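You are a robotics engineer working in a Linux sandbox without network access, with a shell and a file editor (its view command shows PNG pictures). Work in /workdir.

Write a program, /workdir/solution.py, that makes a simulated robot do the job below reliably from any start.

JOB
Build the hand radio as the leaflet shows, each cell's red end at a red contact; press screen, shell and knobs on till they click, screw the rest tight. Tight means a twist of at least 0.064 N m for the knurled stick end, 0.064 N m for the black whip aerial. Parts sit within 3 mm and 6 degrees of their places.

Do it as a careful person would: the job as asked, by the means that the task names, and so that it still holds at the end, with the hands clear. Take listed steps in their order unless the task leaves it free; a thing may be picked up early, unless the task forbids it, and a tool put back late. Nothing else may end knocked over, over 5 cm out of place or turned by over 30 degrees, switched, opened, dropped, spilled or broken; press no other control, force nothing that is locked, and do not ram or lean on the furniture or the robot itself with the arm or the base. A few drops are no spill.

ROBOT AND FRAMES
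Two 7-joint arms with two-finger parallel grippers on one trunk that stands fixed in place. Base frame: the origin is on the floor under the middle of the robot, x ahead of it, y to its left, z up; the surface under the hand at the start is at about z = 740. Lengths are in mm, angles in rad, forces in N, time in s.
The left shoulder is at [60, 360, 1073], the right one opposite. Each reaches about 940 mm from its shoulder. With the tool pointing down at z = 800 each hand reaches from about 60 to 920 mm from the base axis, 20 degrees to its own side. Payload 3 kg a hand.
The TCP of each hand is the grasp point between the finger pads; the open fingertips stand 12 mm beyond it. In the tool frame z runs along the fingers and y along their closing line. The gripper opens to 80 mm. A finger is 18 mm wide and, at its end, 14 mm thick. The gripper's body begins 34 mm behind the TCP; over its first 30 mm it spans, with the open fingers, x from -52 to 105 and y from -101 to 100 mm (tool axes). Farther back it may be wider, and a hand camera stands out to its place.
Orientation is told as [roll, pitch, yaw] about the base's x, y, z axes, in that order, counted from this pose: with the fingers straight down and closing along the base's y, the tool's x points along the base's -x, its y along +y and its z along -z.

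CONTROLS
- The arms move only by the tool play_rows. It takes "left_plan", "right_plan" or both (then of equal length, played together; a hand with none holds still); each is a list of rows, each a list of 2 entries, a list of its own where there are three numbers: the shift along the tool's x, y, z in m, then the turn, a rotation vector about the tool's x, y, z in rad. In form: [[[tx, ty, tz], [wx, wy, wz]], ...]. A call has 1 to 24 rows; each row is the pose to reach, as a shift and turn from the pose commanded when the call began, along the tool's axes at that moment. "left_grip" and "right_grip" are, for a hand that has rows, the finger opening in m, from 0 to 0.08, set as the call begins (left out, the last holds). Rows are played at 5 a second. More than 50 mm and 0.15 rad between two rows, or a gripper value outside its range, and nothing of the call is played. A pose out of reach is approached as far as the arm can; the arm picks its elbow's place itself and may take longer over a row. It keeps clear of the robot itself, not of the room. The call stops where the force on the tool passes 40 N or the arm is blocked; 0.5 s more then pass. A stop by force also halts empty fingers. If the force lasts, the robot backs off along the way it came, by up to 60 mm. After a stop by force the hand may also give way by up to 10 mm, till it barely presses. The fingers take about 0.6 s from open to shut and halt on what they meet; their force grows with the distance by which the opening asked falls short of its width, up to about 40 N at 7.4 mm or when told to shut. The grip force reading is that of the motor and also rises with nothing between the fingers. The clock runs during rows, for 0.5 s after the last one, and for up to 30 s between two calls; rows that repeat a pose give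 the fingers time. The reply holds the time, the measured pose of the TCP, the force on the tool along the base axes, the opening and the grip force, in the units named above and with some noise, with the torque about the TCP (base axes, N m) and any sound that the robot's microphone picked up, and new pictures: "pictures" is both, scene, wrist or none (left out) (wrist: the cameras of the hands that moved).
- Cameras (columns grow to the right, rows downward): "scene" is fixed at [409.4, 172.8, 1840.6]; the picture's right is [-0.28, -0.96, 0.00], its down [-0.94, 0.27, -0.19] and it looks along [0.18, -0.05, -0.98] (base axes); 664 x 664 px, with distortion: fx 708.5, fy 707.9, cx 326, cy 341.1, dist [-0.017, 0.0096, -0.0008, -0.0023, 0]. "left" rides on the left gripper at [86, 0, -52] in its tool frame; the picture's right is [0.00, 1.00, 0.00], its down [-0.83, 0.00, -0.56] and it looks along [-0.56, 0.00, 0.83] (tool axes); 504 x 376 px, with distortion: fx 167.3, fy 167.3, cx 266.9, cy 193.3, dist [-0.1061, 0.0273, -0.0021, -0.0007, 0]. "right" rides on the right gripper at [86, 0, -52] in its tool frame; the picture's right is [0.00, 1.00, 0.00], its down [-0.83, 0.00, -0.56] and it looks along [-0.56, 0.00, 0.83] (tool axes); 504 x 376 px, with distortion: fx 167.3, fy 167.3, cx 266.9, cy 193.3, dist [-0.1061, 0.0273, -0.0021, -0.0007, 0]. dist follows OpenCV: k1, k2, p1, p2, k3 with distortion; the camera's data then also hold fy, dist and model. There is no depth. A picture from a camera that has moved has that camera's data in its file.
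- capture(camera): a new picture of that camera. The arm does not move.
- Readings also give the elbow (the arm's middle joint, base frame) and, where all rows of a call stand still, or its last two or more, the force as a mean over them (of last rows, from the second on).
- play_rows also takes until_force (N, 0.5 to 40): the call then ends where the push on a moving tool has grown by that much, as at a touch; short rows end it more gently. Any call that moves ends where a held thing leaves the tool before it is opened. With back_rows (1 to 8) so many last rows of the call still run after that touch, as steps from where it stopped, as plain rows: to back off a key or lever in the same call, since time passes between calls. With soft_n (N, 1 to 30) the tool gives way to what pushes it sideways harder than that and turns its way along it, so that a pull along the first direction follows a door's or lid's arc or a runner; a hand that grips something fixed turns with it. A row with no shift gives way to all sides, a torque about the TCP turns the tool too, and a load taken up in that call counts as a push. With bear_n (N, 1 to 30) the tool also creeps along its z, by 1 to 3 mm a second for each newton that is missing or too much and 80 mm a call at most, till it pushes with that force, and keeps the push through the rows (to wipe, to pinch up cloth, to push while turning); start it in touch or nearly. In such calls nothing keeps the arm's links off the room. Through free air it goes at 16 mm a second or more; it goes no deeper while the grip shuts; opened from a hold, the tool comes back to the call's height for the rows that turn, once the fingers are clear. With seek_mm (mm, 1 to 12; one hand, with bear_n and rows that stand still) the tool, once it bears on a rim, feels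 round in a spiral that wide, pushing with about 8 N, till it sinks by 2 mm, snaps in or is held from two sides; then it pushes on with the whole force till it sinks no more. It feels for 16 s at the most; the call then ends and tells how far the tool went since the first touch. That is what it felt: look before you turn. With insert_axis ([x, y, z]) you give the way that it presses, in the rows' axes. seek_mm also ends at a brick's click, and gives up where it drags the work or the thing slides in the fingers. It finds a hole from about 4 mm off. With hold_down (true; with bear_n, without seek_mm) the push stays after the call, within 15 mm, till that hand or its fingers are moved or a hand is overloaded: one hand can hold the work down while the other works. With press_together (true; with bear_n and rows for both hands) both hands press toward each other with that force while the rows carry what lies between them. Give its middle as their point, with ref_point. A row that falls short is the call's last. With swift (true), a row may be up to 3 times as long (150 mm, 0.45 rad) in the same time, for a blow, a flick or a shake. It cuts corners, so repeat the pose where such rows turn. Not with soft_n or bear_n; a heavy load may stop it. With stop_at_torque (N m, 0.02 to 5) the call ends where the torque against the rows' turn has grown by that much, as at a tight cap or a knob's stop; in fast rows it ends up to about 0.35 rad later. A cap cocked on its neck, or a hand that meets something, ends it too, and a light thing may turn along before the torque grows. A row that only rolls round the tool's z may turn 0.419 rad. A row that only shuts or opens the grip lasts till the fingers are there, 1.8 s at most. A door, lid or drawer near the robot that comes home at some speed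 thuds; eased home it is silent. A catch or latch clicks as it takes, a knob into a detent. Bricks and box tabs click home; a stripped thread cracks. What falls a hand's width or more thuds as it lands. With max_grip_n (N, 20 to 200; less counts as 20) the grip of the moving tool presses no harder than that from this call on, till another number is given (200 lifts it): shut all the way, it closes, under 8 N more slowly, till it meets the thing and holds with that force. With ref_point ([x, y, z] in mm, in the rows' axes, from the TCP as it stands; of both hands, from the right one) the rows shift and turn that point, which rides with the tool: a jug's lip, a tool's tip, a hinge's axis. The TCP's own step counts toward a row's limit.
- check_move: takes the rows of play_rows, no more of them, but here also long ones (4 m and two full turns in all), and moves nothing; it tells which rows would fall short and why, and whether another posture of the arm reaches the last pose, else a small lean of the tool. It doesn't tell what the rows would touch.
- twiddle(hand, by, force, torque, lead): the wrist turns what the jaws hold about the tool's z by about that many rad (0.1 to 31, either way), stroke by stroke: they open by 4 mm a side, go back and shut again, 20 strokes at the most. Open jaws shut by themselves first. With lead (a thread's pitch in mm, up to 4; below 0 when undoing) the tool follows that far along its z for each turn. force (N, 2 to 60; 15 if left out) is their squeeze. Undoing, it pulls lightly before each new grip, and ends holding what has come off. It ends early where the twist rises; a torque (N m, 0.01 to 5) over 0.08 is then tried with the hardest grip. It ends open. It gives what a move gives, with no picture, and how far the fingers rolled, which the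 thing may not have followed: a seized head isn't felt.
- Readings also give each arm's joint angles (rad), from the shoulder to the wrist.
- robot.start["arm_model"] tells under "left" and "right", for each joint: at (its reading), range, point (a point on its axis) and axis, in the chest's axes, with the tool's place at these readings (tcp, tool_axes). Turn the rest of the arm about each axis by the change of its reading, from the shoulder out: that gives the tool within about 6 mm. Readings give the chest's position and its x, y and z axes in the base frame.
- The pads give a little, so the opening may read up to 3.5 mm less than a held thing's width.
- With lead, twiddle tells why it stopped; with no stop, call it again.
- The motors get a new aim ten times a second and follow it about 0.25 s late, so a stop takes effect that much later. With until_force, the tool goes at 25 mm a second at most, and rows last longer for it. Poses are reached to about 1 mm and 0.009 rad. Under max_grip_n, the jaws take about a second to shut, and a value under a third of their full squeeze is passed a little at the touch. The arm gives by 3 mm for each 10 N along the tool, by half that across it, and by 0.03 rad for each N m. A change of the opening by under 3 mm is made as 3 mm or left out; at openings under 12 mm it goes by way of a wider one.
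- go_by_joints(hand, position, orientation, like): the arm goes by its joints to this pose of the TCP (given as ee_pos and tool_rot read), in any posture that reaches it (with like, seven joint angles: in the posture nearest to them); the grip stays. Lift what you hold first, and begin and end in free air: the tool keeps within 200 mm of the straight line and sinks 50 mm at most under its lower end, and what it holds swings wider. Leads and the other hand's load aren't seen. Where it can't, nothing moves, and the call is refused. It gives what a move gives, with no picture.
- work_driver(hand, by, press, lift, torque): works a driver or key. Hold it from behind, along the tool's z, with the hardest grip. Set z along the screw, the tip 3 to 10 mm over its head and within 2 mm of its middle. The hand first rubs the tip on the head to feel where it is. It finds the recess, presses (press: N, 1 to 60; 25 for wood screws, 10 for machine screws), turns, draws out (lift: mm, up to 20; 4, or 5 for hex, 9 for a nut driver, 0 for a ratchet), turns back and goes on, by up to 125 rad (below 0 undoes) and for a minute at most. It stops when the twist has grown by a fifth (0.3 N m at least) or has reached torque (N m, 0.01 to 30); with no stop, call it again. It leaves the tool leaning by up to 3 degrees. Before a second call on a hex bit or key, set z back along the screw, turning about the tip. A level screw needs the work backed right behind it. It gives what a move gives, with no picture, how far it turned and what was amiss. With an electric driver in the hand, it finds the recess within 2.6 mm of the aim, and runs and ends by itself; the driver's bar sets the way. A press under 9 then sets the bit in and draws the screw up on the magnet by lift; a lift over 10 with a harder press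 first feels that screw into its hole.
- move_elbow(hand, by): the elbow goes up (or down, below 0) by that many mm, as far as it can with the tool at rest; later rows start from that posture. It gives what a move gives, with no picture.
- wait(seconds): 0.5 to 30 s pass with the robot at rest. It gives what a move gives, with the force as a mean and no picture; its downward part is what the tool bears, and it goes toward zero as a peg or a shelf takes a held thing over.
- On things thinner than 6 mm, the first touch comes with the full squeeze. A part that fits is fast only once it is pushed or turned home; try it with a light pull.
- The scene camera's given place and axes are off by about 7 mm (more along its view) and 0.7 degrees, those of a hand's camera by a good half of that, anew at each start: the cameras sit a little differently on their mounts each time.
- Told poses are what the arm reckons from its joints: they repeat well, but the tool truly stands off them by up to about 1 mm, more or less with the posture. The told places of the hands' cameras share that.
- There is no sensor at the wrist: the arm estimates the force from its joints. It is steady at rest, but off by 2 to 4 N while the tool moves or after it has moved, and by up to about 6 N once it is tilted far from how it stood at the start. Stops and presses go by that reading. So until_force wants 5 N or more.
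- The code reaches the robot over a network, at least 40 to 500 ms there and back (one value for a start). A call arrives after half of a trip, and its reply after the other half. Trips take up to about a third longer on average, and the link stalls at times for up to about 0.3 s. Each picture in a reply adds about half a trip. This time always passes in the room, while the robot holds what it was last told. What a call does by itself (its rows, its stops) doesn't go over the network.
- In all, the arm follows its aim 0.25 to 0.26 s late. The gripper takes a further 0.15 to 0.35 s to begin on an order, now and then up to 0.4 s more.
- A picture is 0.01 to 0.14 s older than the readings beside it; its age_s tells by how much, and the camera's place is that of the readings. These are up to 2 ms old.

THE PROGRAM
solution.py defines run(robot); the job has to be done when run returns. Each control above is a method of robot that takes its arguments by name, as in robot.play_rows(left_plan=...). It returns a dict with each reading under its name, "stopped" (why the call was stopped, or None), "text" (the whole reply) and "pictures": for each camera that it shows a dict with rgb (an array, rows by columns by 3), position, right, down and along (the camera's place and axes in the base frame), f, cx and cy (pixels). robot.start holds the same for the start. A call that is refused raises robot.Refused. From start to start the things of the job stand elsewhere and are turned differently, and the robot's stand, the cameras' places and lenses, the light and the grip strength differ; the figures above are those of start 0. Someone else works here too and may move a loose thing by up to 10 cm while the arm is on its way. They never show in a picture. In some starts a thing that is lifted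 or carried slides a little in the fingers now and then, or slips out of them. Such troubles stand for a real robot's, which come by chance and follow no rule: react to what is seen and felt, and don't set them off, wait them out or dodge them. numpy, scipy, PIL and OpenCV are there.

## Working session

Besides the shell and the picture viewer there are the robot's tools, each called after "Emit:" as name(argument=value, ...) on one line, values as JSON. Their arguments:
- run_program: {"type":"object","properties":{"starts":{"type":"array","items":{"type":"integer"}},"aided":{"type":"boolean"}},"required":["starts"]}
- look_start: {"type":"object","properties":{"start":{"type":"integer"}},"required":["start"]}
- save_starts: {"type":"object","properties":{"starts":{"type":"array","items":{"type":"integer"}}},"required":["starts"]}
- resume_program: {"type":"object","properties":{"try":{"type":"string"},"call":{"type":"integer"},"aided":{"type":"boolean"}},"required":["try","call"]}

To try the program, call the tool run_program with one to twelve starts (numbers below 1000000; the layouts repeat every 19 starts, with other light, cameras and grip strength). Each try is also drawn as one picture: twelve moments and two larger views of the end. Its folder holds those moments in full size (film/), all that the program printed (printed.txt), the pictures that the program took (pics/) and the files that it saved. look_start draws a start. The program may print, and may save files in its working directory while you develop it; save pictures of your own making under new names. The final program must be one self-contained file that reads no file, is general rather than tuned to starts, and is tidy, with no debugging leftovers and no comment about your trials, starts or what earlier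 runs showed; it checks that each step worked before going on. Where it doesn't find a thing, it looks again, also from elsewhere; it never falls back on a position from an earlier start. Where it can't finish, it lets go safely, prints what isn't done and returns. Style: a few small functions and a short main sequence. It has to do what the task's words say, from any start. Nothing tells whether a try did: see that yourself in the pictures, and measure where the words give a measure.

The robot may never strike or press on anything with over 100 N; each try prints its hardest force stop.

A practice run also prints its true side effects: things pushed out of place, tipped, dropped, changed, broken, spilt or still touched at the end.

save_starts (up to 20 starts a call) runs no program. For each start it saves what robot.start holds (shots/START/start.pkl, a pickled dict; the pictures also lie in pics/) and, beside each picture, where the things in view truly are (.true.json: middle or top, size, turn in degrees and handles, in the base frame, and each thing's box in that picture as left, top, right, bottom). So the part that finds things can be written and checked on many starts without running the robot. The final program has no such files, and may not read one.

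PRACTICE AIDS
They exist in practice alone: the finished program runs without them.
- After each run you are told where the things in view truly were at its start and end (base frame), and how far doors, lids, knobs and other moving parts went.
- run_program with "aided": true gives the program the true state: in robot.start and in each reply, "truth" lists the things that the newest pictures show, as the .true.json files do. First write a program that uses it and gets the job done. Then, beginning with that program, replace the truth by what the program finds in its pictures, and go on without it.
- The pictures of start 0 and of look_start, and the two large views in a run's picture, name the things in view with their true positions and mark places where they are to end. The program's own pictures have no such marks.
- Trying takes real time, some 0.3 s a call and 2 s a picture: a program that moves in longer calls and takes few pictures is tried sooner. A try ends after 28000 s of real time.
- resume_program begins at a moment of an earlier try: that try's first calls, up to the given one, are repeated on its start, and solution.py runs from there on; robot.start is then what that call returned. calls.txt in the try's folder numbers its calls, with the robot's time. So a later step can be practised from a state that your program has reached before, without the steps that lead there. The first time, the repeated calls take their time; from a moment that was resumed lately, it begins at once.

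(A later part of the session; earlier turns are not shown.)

View /workdir/v/a.png

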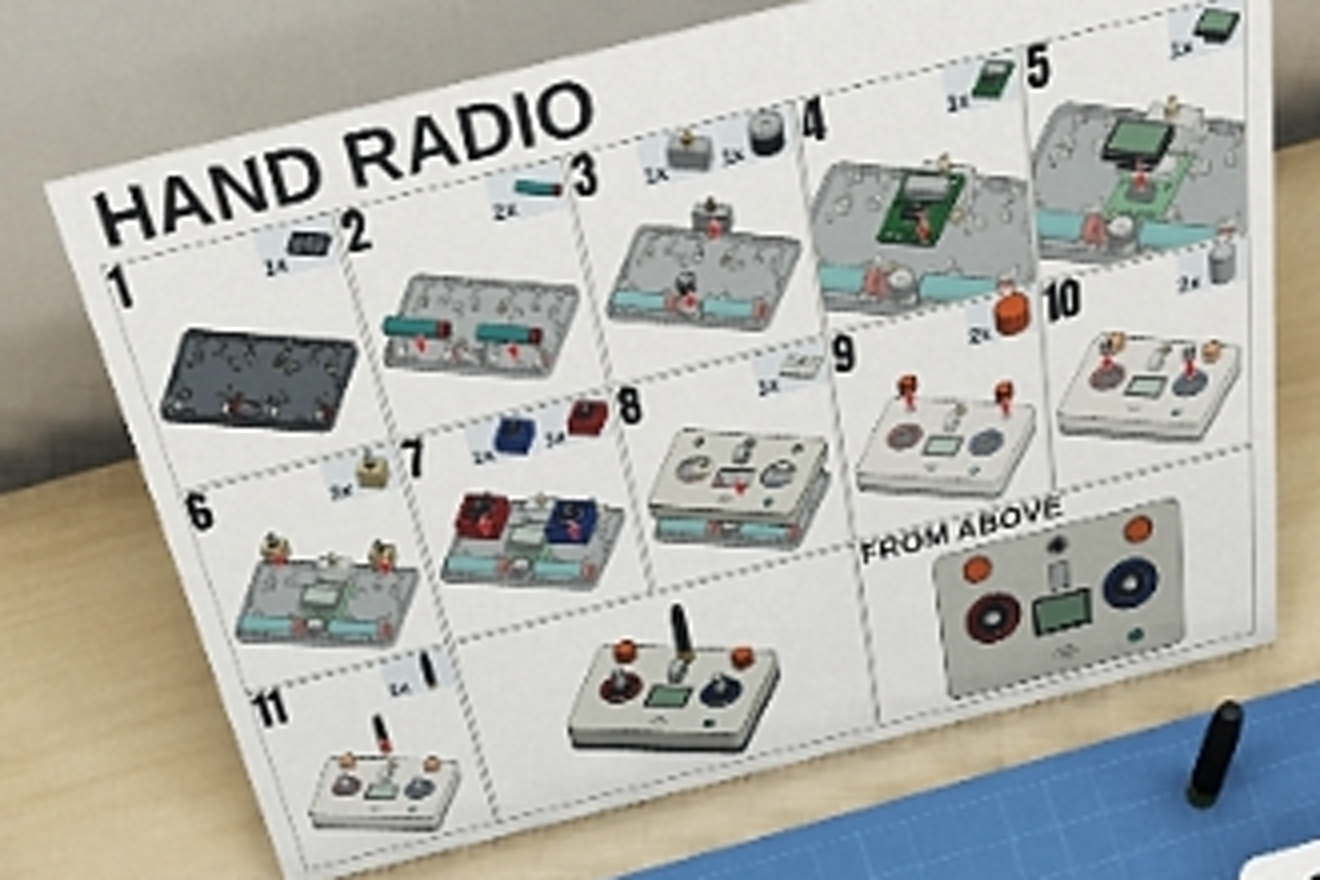

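View /workdir/v/b.png

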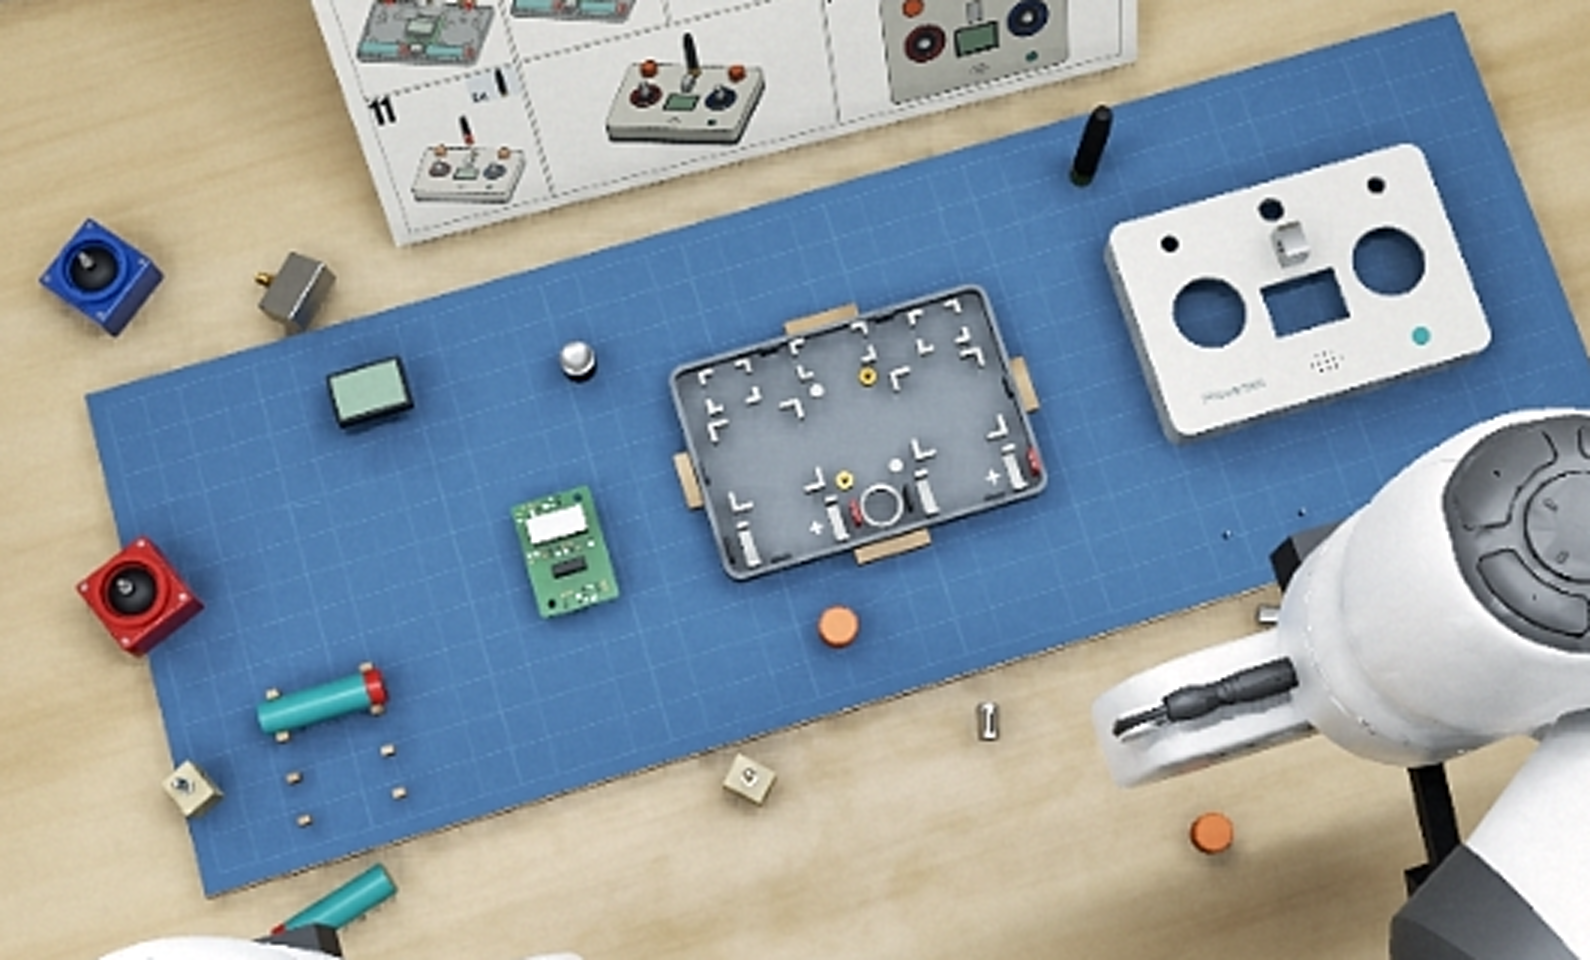

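```bash
cd /workdir; python3 -c "
import json
for s in range(19):
    d={}
    for c in ['scene','left','right']:
        for t in json.load(open(f'shots/{s}/pics/000_{c}.true.json'))['things']:
            d[(t['name'],tuple(t['centre']))]=t
    print('--',s,len(d))
    for k in sorted(d):
        t=d[k]; print('  %-20s'%t['name'],[int(x) for x in t['centre']],'yaw',int(t['yaw']),'tilt',t['tilt'],[int(x) for x in t['foot_top_z']], {a:b for a,b in t.items() if a not in('name','centre','yaw','tilt','foot_top_z','box','size')} or '')
"
```

```text
-- 0 16
  black whip aerial    [805, -110, 790] yaw -90 tilt 0 [749, 832] 
  blue stick gimbal    [898, 415, 764] yaw -51 tilt 0 [740, 788] 
  knurled stick end    [534, 29, 746] yaw -105 tilt 90 [739, 753] 
  knurled stick end    [544, -131, 746] yaw 162 tilt 90 [738, 754] 
  main circuit board   [681, 215, 761] yaw -90 tilt 0 [756, 767] 
  orange trim knob     [446, -63, 747] yaw 19 tilt 0 [740, 755] 
  orange trim knob     [602, 90, 756] yaw -24 tilt 0 [749, 764] 
  radio screen         [790, 290, 761] yaw -90 tilt 0 [749, 773] 
  red stick gimbal     [719, 432, 773] yaw 113 tilt 0 [749, 797] 
  round cell           [535, 378, 749] yaw 106 tilt 171 [739, 759] 
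  round cell           [639, 355, 758] yaw -90 tilt 3 [748, 767] 
  sender module        [867, 321, 749] yaw -44 tilt 110 [734, 765] 
  small speaker        [778, 181, 758] yaw -10 tilt 0 [749, 767] 
  trim pot             [539, 156, 761] yaw -134 tilt 0 [740, 782] 
  trim pot             [614, 430, 770] yaw 25 tilt 0 [749, 791] 
  upper radio shell    [705, -195, 769] yaw -90 tilt 0 [749, 789] 
-- 1 16
  black whip aerial    [805, -260, 790] yaw -90 tilt 0 [749, 832] 
  blue stick gimbal    [675, 277, 773] yaw 167 tilt 0 [749, 797] 
  knurled stick end    [537, -352, 746] yaw -153 tilt 90 [740, 752] 
  knurled stick end    [538, -251, 746] yaw -113 tilt 90 [739, 753] 
  main circuit board   [681, 65, 761] yaw -90 tilt 0 [756, 767] 
  orange trim knob     [495, -297, 747] yaw -135 tilt 0 [740, 755] 
  orange trim knob     [541, -144, 750] yaw -92 tilt 86 [736, 763] 
  radio screen         [726, 347, 752] yaw 2 tilt 0 [740, 764] 
  red stick gimbal     [859, 224, 769] yaw -156 tilt 12 [740, 799] 
  round cell           [525, 70, 749] yaw -6 tilt 9 [739, 759] 
  round cell           [639, 205, 758] yaw -90 tilt 3 [748, 767] 
  sender module        [854, 161, 766] yaw -18 tilt 21 [740, 792] 
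  small speaker        [639, 19, 758] yaw -180 tilt 0 [749, 767] 
  trim pot             [509, 190, 761] yaw 91 tilt 0 [740, 782] 
  trim pot             [519, -146, 761] yaw 79 tilt 0 [740, 782] 
  upper radio shell    [705, -345, 769] yaw -90 tilt 0 [749, 789] 
-- 2 16
  black whip aerial    [755, -160, 790] yaw -90 tilt 0 [749, 832] 
  blue stick gimbal    [670, 380, 773] yaw 94 tilt 0 [749, 797] 
  knurled stick end    [481, -85, 746] yaw 84 tilt 90 [739, 753] 
  knurled stick end    [495, -271, 746] yaw -86 tilt 90 [740, 752] 
  main circuit board   [631, 165, 761] yaw -90 tilt 0 [756, 767] 
  orange trim knob     [465, -125, 747] yaw -140 tilt 0 [740, 755] 
  orange trim knob     [490, -393, 747] yaw 56 tilt 0 [740, 755] 
  radio screen         [823, 333, 760] yaw -167 tilt 90 [740, 780] 
  red stick gimbal     [665, 315, 773] yaw -90 tilt 0 [749, 797] 
  round cell           [460, 391, 749] yaw -130 tilt 99 [739, 759] 
  round cell           [589, 305, 758] yaw -90 tilt 3 [748, 767] 
  sender module        [858, 291, 760] yaw 149 tilt 0 [740, 781] 
  small speaker        [647, 118, 758] yaw -110 tilt 0 [749, 767] 
  trim pot             [434, 109, 761] yaw 80 tilt 0 [740, 782] 
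  trim pot             [540, -23, 770] yaw 42 tilt 0 [749, 791] 
  upper radio shell    [655, -245, 769] yaw -90 tilt 0 [749, 789] 
-- 3 16
  black whip aerial    [755, -260, 790] yaw -90 tilt 0 [749, 832] 
  blue stick gimbal    [665, 140, 773] yaw -90 tilt 0 [749, 797] 
  knurled stick end    [522, -233, 755] yaw 156 tilt 90 [749, 761] 
  knurled stick end    [527, -154, 755] yaw 173 tilt 90 [749, 761] 
  main circuit board   [631, 65, 761] yaw -90 tilt 0 [756, 767] 
  orange trim knob     [476, -245, 747] yaw -63 tilt 0 [740, 755] 
  orange trim knob     [529, -198, 756] yaw 17 tilt 0 [749, 764] 
  radio screen         [740, 140, 761] yaw -90 tilt 0 [749, 773] 
  red stick gimbal     [641, 281, 773] yaw 55 tilt 0 [749, 797] 
  round cell           [501, 228, 756] yaw -21 tilt 14 [739, 773] 
  round cell           [589, 205, 758] yaw -90 tilt 3 [748, 767] 
  sender module        [743, 282, 769] yaw -109 tilt 0 [749, 790] 
  small speaker        [739, -147, 758] yaw -107 tilt 0 [749, 767] 
  trim pot             [464, -89, 761] yaw -160 tilt 0 [740, 782] 
  trim pot             [493, 153, 761] yaw -82 tilt 0 [740, 782] 
  upper radio shell    [655, -345, 769] yaw -90 tilt 0 [749, 789] 
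-- 4 16
  black whip aerial    [805, -110, 790] yaw -90 tilt 0 [749, 832] 
  blue stick gimbal    [739, 449, 771] yaw -55 tilt 17 [740, 803] 
  knurled stick end    [582, -141, 755] yaw 118 tilt 90 [749, 761] 
  knurled stick end    [587, -86, 755] yaw 170 tilt 90 [749, 761] 
  main circuit board   [681, 215, 761] yaw -90 tilt 0 [756, 767] 
  orange trim knob     [406, -67, 747] yaw -125 tilt 0 [740, 755] 
  orange trim knob     [538, -75, 747] yaw 54 tilt 0 [740, 755] 
  radio screen         [675, 435, 761] yaw -101 tilt 0 [749, 773] 
  red stick gimbal     [837, 305, 773] yaw -159 tilt 0 [749, 797] 
  round cell           [534, 281, 754] yaw 3 tilt 13 [738, 769] 
  round cell           [639, 355, 758] yaw -90 tilt 3 [748, 767] 
  sender module        [899, 324, 760] yaw 61 tilt 0 [740, 781] 
  small speaker        [791, 160, 758] yaw 114 tilt 0 [749, 767] 
  trim pot             [527, 219, 751] yaw 35 tilt 90 [740, 762] 
  trim pot             [599, 115, 770] yaw -178 tilt 0 [749, 791] 
  upper radio shell    [705, -195, 769] yaw -90 tilt 0 [749, 789] 
-- 5 16
  black whip aerial    [755, -210, 790] yaw -90 tilt 0 [749, 832] 
  blue stick gimbal    [849, 217, 764] yaw 110 tilt 0 [740, 788] 
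  knurled stick end    [462, -241, 746] yaw -58 tilt 90 [739, 753] 
  knurled stick end    [491, -404, 746] yaw 74 tilt 90 [739, 753] 
  main circuit board   [631, 115, 761] yaw -90 tilt 0 [756, 767] 
  orange trim knob     [409, -275, 747] yaw -33 tilt 0 [740, 755] 
  orange trim knob     [519, -70, 756] yaw 134 tilt 0 [749, 764] 
  radio screen         [590, 374, 757] yaw -75 tilt 65 [734, 780] 
  red stick gimbal     [807, 326, 770] yaw 50 tilt 12 [740, 800] 
  round cell           [357, 76, 749] yaw -3 tilt 9 [739, 759] 
  round cell           [589, 255, 758] yaw -90 tilt 3 [748, 767] 
  sender module        [780, 209, 769] yaw 146 tilt 0 [749, 790] 
  small speaker        [737, 134, 758] yaw -44 tilt 0 [749, 767] 
  trim pot             [466, -53, 761] yaw 129 tilt 0 [740, 782] 
  trim pot             [477, 65, 749] yaw -118 tilt 90 [740, 758] 
  upper radio shell    [655, -295, 769] yaw -90 tilt 0 [749, 789] 
-- 6 16
  black whip aerial    [805, -210, 790] yaw -90 tilt 0 [749, 832] 
  blue stick gimbal    [907, 297, 764] yaw -45 tilt 0 [740, 788] 
  knurled stick end    [546, -353, 746] yaw -158 tilt 87 [738, 754] 
  knurled stick end    [566, -322, 755] yaw -166 tilt 90 [748, 762] 
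  main circuit board   [681, 115, 761] yaw -90 tilt 0 [756, 767] 
  orange trim knob     [536, -201, 747] yaw -98 tilt 0 [740, 755] 
  orange trim knob     [596, -421, 756] yaw 140 tilt 0 [749, 764] 
  radio screen         [863, 210, 752] yaw -61 tilt 65 [734, 769] 
  red stick gimbal     [753, 319, 773] yaw -122 tilt 0 [749, 797] 
  round cell           [535, 214, 754] yaw -166 tilt 30 [737, 771] 
  round cell           [639, 255, 758] yaw -90 tilt 3 [748, 767] 
  sender module        [645, 332, 769] yaw -155 tilt 0 [749, 790] 
  small speaker        [800, 11, 758] yaw -136 tilt 0 [749, 767] 
  trim pot             [538, 297, 761] yaw 109 tilt 0 [740, 782] 
  trim pot             [561, -27, 770] yaw -99 tilt 0 [749, 791] 
  upper radio shell    [705, -295, 769] yaw -90 tilt 0 [749, 789] 
-- 7 16
  black whip aerial    [755, -110, 790] yaw -90 tilt 0 [749, 832] 
  blue stick gimbal    [665, 290, 773] yaw -90 tilt 0 [749, 797] 
  knurled stick end    [489, -208, 746] yaw -81 tilt 90 [739, 753] 
  knurled stick end    [491, -251, 746] yaw -147 tilt 90 [739, 753] 
  main circuit board   [631, 215, 761] yaw -90 tilt 0 [756, 767] 
  orange trim knob     [491, -145, 747] yaw 138 tilt 0 [740, 755] 
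  orange trim knob     [545, -77, 756] yaw -136 tilt 0 [749, 764] 
  radio screen         [838, 324, 752] yaw 10 tilt 0 [740, 764] 
  red stick gimbal     [779, 438, 773] yaw 83 tilt 0 [749, 797] 
  round cell           [481, 355, 749] yaw -64 tilt 45 [736, 762] 
  round cell           [589, 355, 758] yaw -90 tilt 3 [748, 767] 
  sender module        [642, 452, 760] yaw -3 tilt 0 [740, 781] 
  small speaker        [639, 168, 758] yaw -42 tilt 0 [749, 767] 
  trim pot             [479, 131, 751] yaw -147 tilt 90 [740, 762] 
  trim pot             [567, 412, 770] yaw 16 tilt 0 [749, 791] 
  upper radio shell    [655, -195, 769] yaw -90 tilt 0 [749, 789] 
-- 8 16
  black whip aerial    [755, -160, 790] yaw -90 tilt 0 [749, 832] 
  blue stick gimbal    [665, 240, 773] yaw -90 tilt 0 [749, 797] 
  knurled stick end    [407, -200, 746] yaw -66 tilt 90 [739, 753] 
  knurled stick end    [477, -107, 746] yaw 70 tilt 90 [739, 753] 
  main circuit board   [631, 165, 761] yaw -90 tilt 0 [756, 767] 
  orange trim knob     [529, -21, 756] yaw -156 tilt 0 [749, 764] 
  orange trim knob     [570, -371, 756] yaw -146 tilt 0 [749, 764] 
  radio screen         [710, 376, 761] yaw 163 tilt 0 [749, 773] 
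  red stick gimbal     [628, 465, 764] yaw -3 tilt 0 [740, 788] 
  round cell           [439, 114, 749] yaw -37 tilt 9 [739, 759] 
  round cell           [589, 305, 758] yaw -90 tilt 3 [748, 767] 
  sender module        [850, 347, 760] yaw -15 tilt 0 [740, 781] 
  small speaker        [735, 24, 758] yaw 162 tilt 0 [749, 767] 
  trim pot             [496, 160, 761] yaw -88 tilt 0 [740, 782] 
  trim pot             [535, 73, 770] yaw 118 tilt 0 [749, 791] 
  upper radio shell    [655, -245, 769] yaw -90 tilt 0 [749, 789] 
-- 9 16
  black whip aerial    [805, -210, 790] yaw -90 tilt 0 [749, 832] 
  blue stick gimbal    [715, 190, 773] yaw -90 tilt 0 [749, 797] 
  knurled stick end    [455, -215, 746] yaw -159 tilt 90 [739, 753] 
  knurled stick end    [480, -162, 746] yaw -150 tilt 90 [738, 754] 
  main circuit board   [681, 115, 761] yaw -90 tilt 0 [756, 767] 
  orange trim knob     [547, -378, 747] yaw -180 tilt 0 [740, 755] 
  orange trim knob     [614, -428, 756] yaw -170 tilt 0 [749, 764] 
  radio screen         [661, 331, 761] yaw -72 tilt 0 [749, 773] 
  red stick gimbal     [888, 286, 764] yaw 115 tilt 0 [740, 788] 
  round cell           [608, 340, 758] yaw 69 tilt 9 [748, 768] 
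  round cell           [639, 255, 758] yaw -90 tilt 3 [748, 767] 
  sender module        [837, 359, 765] yaw 63 tilt 16 [740, 790] 
  small speaker        [787, 38, 758] yaw 44 tilt 0 [749, 767] 
  trim pot             [504, 148, 761] yaw 115 tilt 0 [740, 782] 
  trim pot             [606, -28, 770] yaw 23 tilt 0 [749, 791] 
  upper radio shell    [705, -295, 769] yaw -90 tilt 0 [749, 789] 
-- 10 16
  black whip aerial    [755, -160, 790] yaw -90 tilt 0 [749, 832] 
  blue stick gimbal    [739, 378, 773] yaw -84 tilt 0 [749, 797] 
  knurled stick end    [477, -23, 746] yaw -38 tilt 90 [739, 753] 
  knurled stick end    [537, -129, 755] yaw 57 tilt 90 [748, 762] 
  main circuit board   [631, 165, 761] yaw -90 tilt 0 [756, 767] 
  orange trim knob     [468, -158, 747] yaw 163 tilt 0 [740, 755] 
  orange trim knob     [488, -371, 747] yaw -111 tilt 0 [740, 755] 
  radio screen         [832, 245, 752] yaw 167 tilt 0 [740, 764] 
  red stick gimbal     [606, 402, 770] yaw 20 tilt 16 [740, 801] 
  round cell           [544, 305, 758] yaw -90 tilt 3 [748, 767] 
  round cell           [589, 305, 758] yaw -90 tilt 3 [748, 767] 
  sender module        [805, 381, 765] yaw -168 tilt 22 [740, 791] 
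  small speaker        [754, 144, 758] yaw 99 tilt 0 [749, 767] 
  trim pot             [484, 228, 749] yaw 53 tilt 90 [740, 758] 
  trim pot             [532, 368, 770] yaw -165 tilt 0 [749, 791] 
  upper radio shell    [655, -245, 769] yaw -90 tilt 0 [749, 789] 
-- 11 16
  black whip aerial    [755, -210, 790] yaw -90 tilt 0 [749, 832] 
  blue stick gimbal    [665, 190, 773] yaw -90 tilt 0 [749, 797] 
  knurled stick end    [473, -49, 746] yaw 131 tilt 90 [739, 753] 
  knurled stick end    [527, -205, 755] yaw 47 tilt 90 [749, 761] 
  main circuit board   [631, 115, 761] yaw -90 tilt 0 [756, 767] 
  orange trim knob     [421, -239, 747] yaw 105 tilt 0 [740, 755] 
  orange trim knob     [446, -173, 747] yaw -16 tilt 0 [740, 755] 
  radio screen         [747, 326, 761] yaw 136 tilt 0 [749, 773] 
  red stick gimbal     [649, 328, 773] yaw -173 tilt 0 [749, 797] 
  round cell           [433, 180, 749] yaw 99 tilt 9 [739, 759] 
  round cell           [589, 255, 758] yaw -90 tilt 3 [748, 767] 
  sender module        [858, 185, 760] yaw -21 tilt 0 [740, 781] 
  small speaker        [756, 100, 758] yaw 97 tilt 0 [749, 767] 
  trim pot             [526, 9, 770] yaw 158 tilt 0 [749, 791] 
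  trim pot             [540, -67, 770] yaw 125 tilt 0 [749, 791] 
  upper radio shell    [655, -295, 769] yaw -90 tilt 0 [749, 789] 
-- 12 16
  black whip aerial    [755, -260, 790] yaw -90 tilt 0 [749, 832] 
  blue stick gimbal    [665, 140, 773] yaw -90 tilt 0 [749, 797] 
  knurled stick end    [394, -269, 746] yaw -74 tilt 90 [740, 752] 
  knurled stick end    [521, -359, 755] yaw -149 tilt 90 [749, 761] 
  main circuit board   [631, 65, 761] yaw -90 tilt 0 [756, 767] 
  orange trim knob     [466, -167, 747] yaw 38 tilt 0 [740, 755] 
  orange trim knob     [470, -231, 747] yaw 21 tilt 0 [740, 755] 
  radio screen         [810, 271, 752] yaw -73 tilt 0 [740, 764] 
  red stick gimbal     [658, 264, 773] yaw 25 tilt 0 [749, 797] 
  round cell           [451, 292, 749] yaw -101 tilt 45 [736, 762] 
  round cell           [589, 205, 758] yaw -90 tilt 3 [748, 767] 
  sender module        [725, 264, 769] yaw -37 tilt 0 [749, 790] 
  small speaker        [782, -59, 758] yaw -73 tilt 0 [749, 767] 
  trim pot             [469, 77, 751] yaw 10 tilt 90 [740, 762] 
  trim pot             [520, 57, 770] yaw -123 tilt 0 [749, 791] 
  upper radio shell    [655, -345, 769] yaw -90 tilt 0 [749, 789] 
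-- 13 16
  black whip aerial    [805, -110, 790] yaw -90 tilt 0 [749, 832] 
  blue stick gimbal    [662, 453, 770] yaw 170 tilt 17 [740, 800] 
  knurled stick end    [488, -135, 746] yaw 163 tilt 90 [739, 753] 
  knurled stick end    [560, -133, 755] yaw -135 tilt 80 [745, 764] 
  main circuit board   [681, 215, 761] yaw -90 tilt 0 [756, 767] 
  orange trim knob     [537, -3, 747] yaw 148 tilt 0 [740, 755] 
  orange trim knob     [550, -204, 752] yaw 15 tilt 39 [738, 766] 
  radio screen         [860, 319, 752] yaw 88 tilt 65 [734, 769] 
  red stick gimbal     [796, 430, 773] yaw -117 tilt 0 [749, 797] 
  round cell           [556, 393, 757] yaw 169 tilt 66 [737, 777] 
  round cell           [639, 355, 758] yaw -90 tilt 3 [748, 767] 
  sender module        [735, 411, 769] yaw -176 tilt 0 [749, 790] 
  small speaker        [822, 143, 758] yaw 91 tilt 0 [749, 767] 
  trim pot             [540, 357, 761] yaw -5 tilt 0 [740, 782] 
  trim pot             [581, 239, 770] yaw 93 tilt 0 [749, 791] 
  upper radio shell    [705, -195, 769] yaw -90 tilt 0 [749, 789] 
-- 14 16
  black whip aerial    [755, -160, 790] yaw -90 tilt 0 [749, 832] 
  blue stick gimbal    [665, 240, 773] yaw -90 tilt 0 [749, 797] 
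  knurled stick end    [493, -267, 746] yaw -17 tilt 90 [740, 752] 
  knurled stick end    [545, -127, 755] yaw 177 tilt 90 [748, 762] 
  main circuit board   [631, 165, 761] yaw -90 tilt 0 [756, 767] 
  orange trim knob     [539, -368, 756] yaw 113 tilt 0 [749, 764] 
  orange trim knob     [594, -370, 756] yaw -125 tilt 0 [749, 764] 
  radio screen         [838, 285, 752] yaw -32 tilt 0 [740, 764] 
  red stick gimbal     [625, 402, 770] yaw -69 tilt 16 [740, 801] 
  round cell           [582, 489, 749] yaw -38 tilt 27 [737, 761] 
  round cell           [589, 305, 758] yaw -90 tilt 3 [748, 767] 
  sender module        [772, 424, 748] yaw -149 tilt 90 [740, 756] 
  small speaker        [768, 90, 758] yaw 112 tilt 0 [749, 767] 
  trim pot             [460, 73, 761] yaw 132 tilt 0 [740, 782] 
  trim pot             [461, -2, 761] yaw 90 tilt 0 [740, 782] 
  upper radio shell    [655, -245, 769] yaw -90 tilt 0 [749, 789] 
-- 15 16
  black whip aerial    [805, -60, 790] yaw -90 tilt 0 [749, 832] 
  blue stick gimbal    [715, 340, 773] yaw -90 tilt 0 [749, 797] 
  knurled stick end    [581, 43, 755] yaw 28 tilt 90 [748, 762] 
  knurled stick end    [582, -74, 755] yaw 127 tilt 90 [748, 762] 
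  main circuit board   [681, 265, 761] yaw -90 tilt 0 [756, 767] 
  orange trim knob     [545, -239, 747] yaw -94 tilt 0 [740, 755] 
  orange trim knob     [591, -308, 750] yaw -3 tilt 86 [736, 763] 
  radio screen         [904, 393, 752] yaw 54 tilt 0 [740, 764] 
  red stick gimbal     [794, 462, 773] yaw -81 tilt 0 [749, 797] 
  round cell           [534, 410, 754] yaw -17 tilt 22 [737, 770] 
  round cell           [640, 475, 758] yaw 68 tilt 9 [748, 768] 
  sender module        [736, 468, 769] yaw -137 tilt 0 [749, 790] 
  small speaker        [814, 283, 758] yaw 87 tilt 0 [749, 767] 
  trim pot             [506, 250, 761] yaw 153 tilt 0 [740, 782] 
  trim pot             [536, 105, 761] yaw 128 tilt 0 [740, 782] 
  upper radio shell    [705, -145, 769] yaw -90 tilt 0 [749, 789] 
-- 16 16
  black whip aerial    [805, -160, 790] yaw -90 tilt 0 [749, 832] 
  blue stick gimbal    [706, 427, 764] yaw -117 tilt 0 [740, 788] 
  knurled stick end    [521, -181, 746] yaw -122 tilt 90 [739, 753] 
  knurled stick end    [543, -236, 746] yaw 118 tilt 90 [739, 753] 
  main circuit board   [681, 165, 761] yaw -90 tilt 0 [756, 767] 
  orange trim knob     [537, -287, 747] yaw 55 tilt 0 [740, 755] 
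  orange trim knob     [575, -73, 756] yaw 176 tilt 0 [749, 764] 
  radio screen         [790, 240, 761] yaw -90 tilt 0 [749, 773] 
  red stick gimbal     [877, 328, 764] yaw 30 tilt 0 [740, 788] 
  round cell           [545, 387, 749] yaw 84 tilt 9 [739, 759] 
  round cell           [620, 364, 758] yaw 178 tilt 9 [748, 768] 
  sender module        [779, 365, 769] yaw 134 tilt 0 [749, 790] 
  small speaker        [833, 13, 758] yaw -113 tilt 0 [749, 767] 
  trim pot             [524, 294, 749] yaw 75 tilt 90 [740, 758] 
  trim pot             [537, 186, 761] yaw -137 tilt 0 [740, 782] 
  upper radio shell    [705, -245, 769] yaw -90 tilt 0 [749, 789] 
-- 17 16
  black whip aerial    [805, -260, 790] yaw -90 tilt 0 [749, 832] 
  blue stick gimbal    [715, 140, 773] yaw -90 tilt 0 [749, 797] 
  knurled stick end    [547, -373, 746] yaw -84 tilt 90 [738, 754] 
  knurled stick end    [595, -247, 755] yaw 167 tilt 90 [748, 762] 
  main circuit board   [681, 65, 761] yaw -90 tilt 0 [756, 767] 
  orange trim knob     [509, -109, 747] yaw -119 tilt 0 [740, 755] 
  orange trim knob     [540, -277, 747] yaw -108 tilt 0 [740, 755] 
  radio screen         [748, 285, 761] yaw -36 tilt 0 [749, 773] 
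  red stick gimbal     [856, 228, 770] yaw 106 tilt 14 [740, 800] 
  round cell           [547, 165, 755] yaw -5 tilt 14 [739, 772] 
  round cell           [639, 205, 758] yaw -90 tilt 3 [748, 767] 
  sender module        [656, 271, 769] yaw 6 tilt 0 [749, 790] 
  small speaker        [802, -170, 758] yaw 138 tilt 0 [749, 767] 
  trim pot             [510, 278, 761] yaw 102 tilt 0 [740, 782] 
  trim pot             [564, -55, 770] yaw -27 tilt 0 [749, 791] 
  upper radio shell    [705, -345, 769] yaw -90 tilt 0 [749, 789] 
-- 18 16
  black whip aerial    [805, -110, 790] yaw -90 tilt 0 [749, 832] 
  blue stick gimbal    [715, 290, 773] yaw -90 tilt 0 [749, 797] 
  knurled stick end    [496, -118, 746] yaw -27 tilt 90 [740, 752] 
  knurled stick end    [530, -70, 746] yaw -31 tilt 90 [739, 753] 
  main circuit board   [681, 215, 761] yaw -90 tilt 0 [756, 767] 
  orange trim knob     [589, -132, 756] yaw -12 tilt 0 [749, 764] 
  orange trim knob     [614, -87, 756] yaw 31 tilt 0 [749, 764] 
  radio screen         [864, 414, 752] yaw -4 tilt 0 [740, 764] 
  red stick gimbal     [719, 433, 773] yaw 124 tilt 0 [749, 797] 
  round cell           [537, 335, 754] yaw -148 tilt 36 [736, 771] 
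  round cell           [588, 528, 749] yaw -155 tilt 126 [736, 762] 
  sender module        [863, 351, 760] yaw -1 tilt 0 [740, 781] 
  small speaker        [800, 195, 758] yaw 48 tilt 0 [749, 767] 
  trim pot             [523, 147, 761] yaw 160 tilt 0 [740, 782] 
  trim pot             [599, 163, 770] yaw 82 tilt 0 [749, 791] 
  upper radio shell    [705, -195, 769] yaw -90 tilt 0 [749, 789] 
```

```bash
cd /workdir; python3 -c "
import cv2,numpy as np
for k,ss in enumerate([range(1,7),range(7,13),range(13,19)]):
    ims=[cv2.imread(f'shots/{s}/pics/000_scene.png') for s in ss]
    for s,i in zip(ss,ims): cv2.putText(i,str(s),(10,40),0,1.2,(0,0,255),2)
    cv2.imwrite(f'v/m{k}.png',np.vstack([np.hstack(ims[:3]),np.hstack(ims[3:])]))
"
```

```text
(no output)
```

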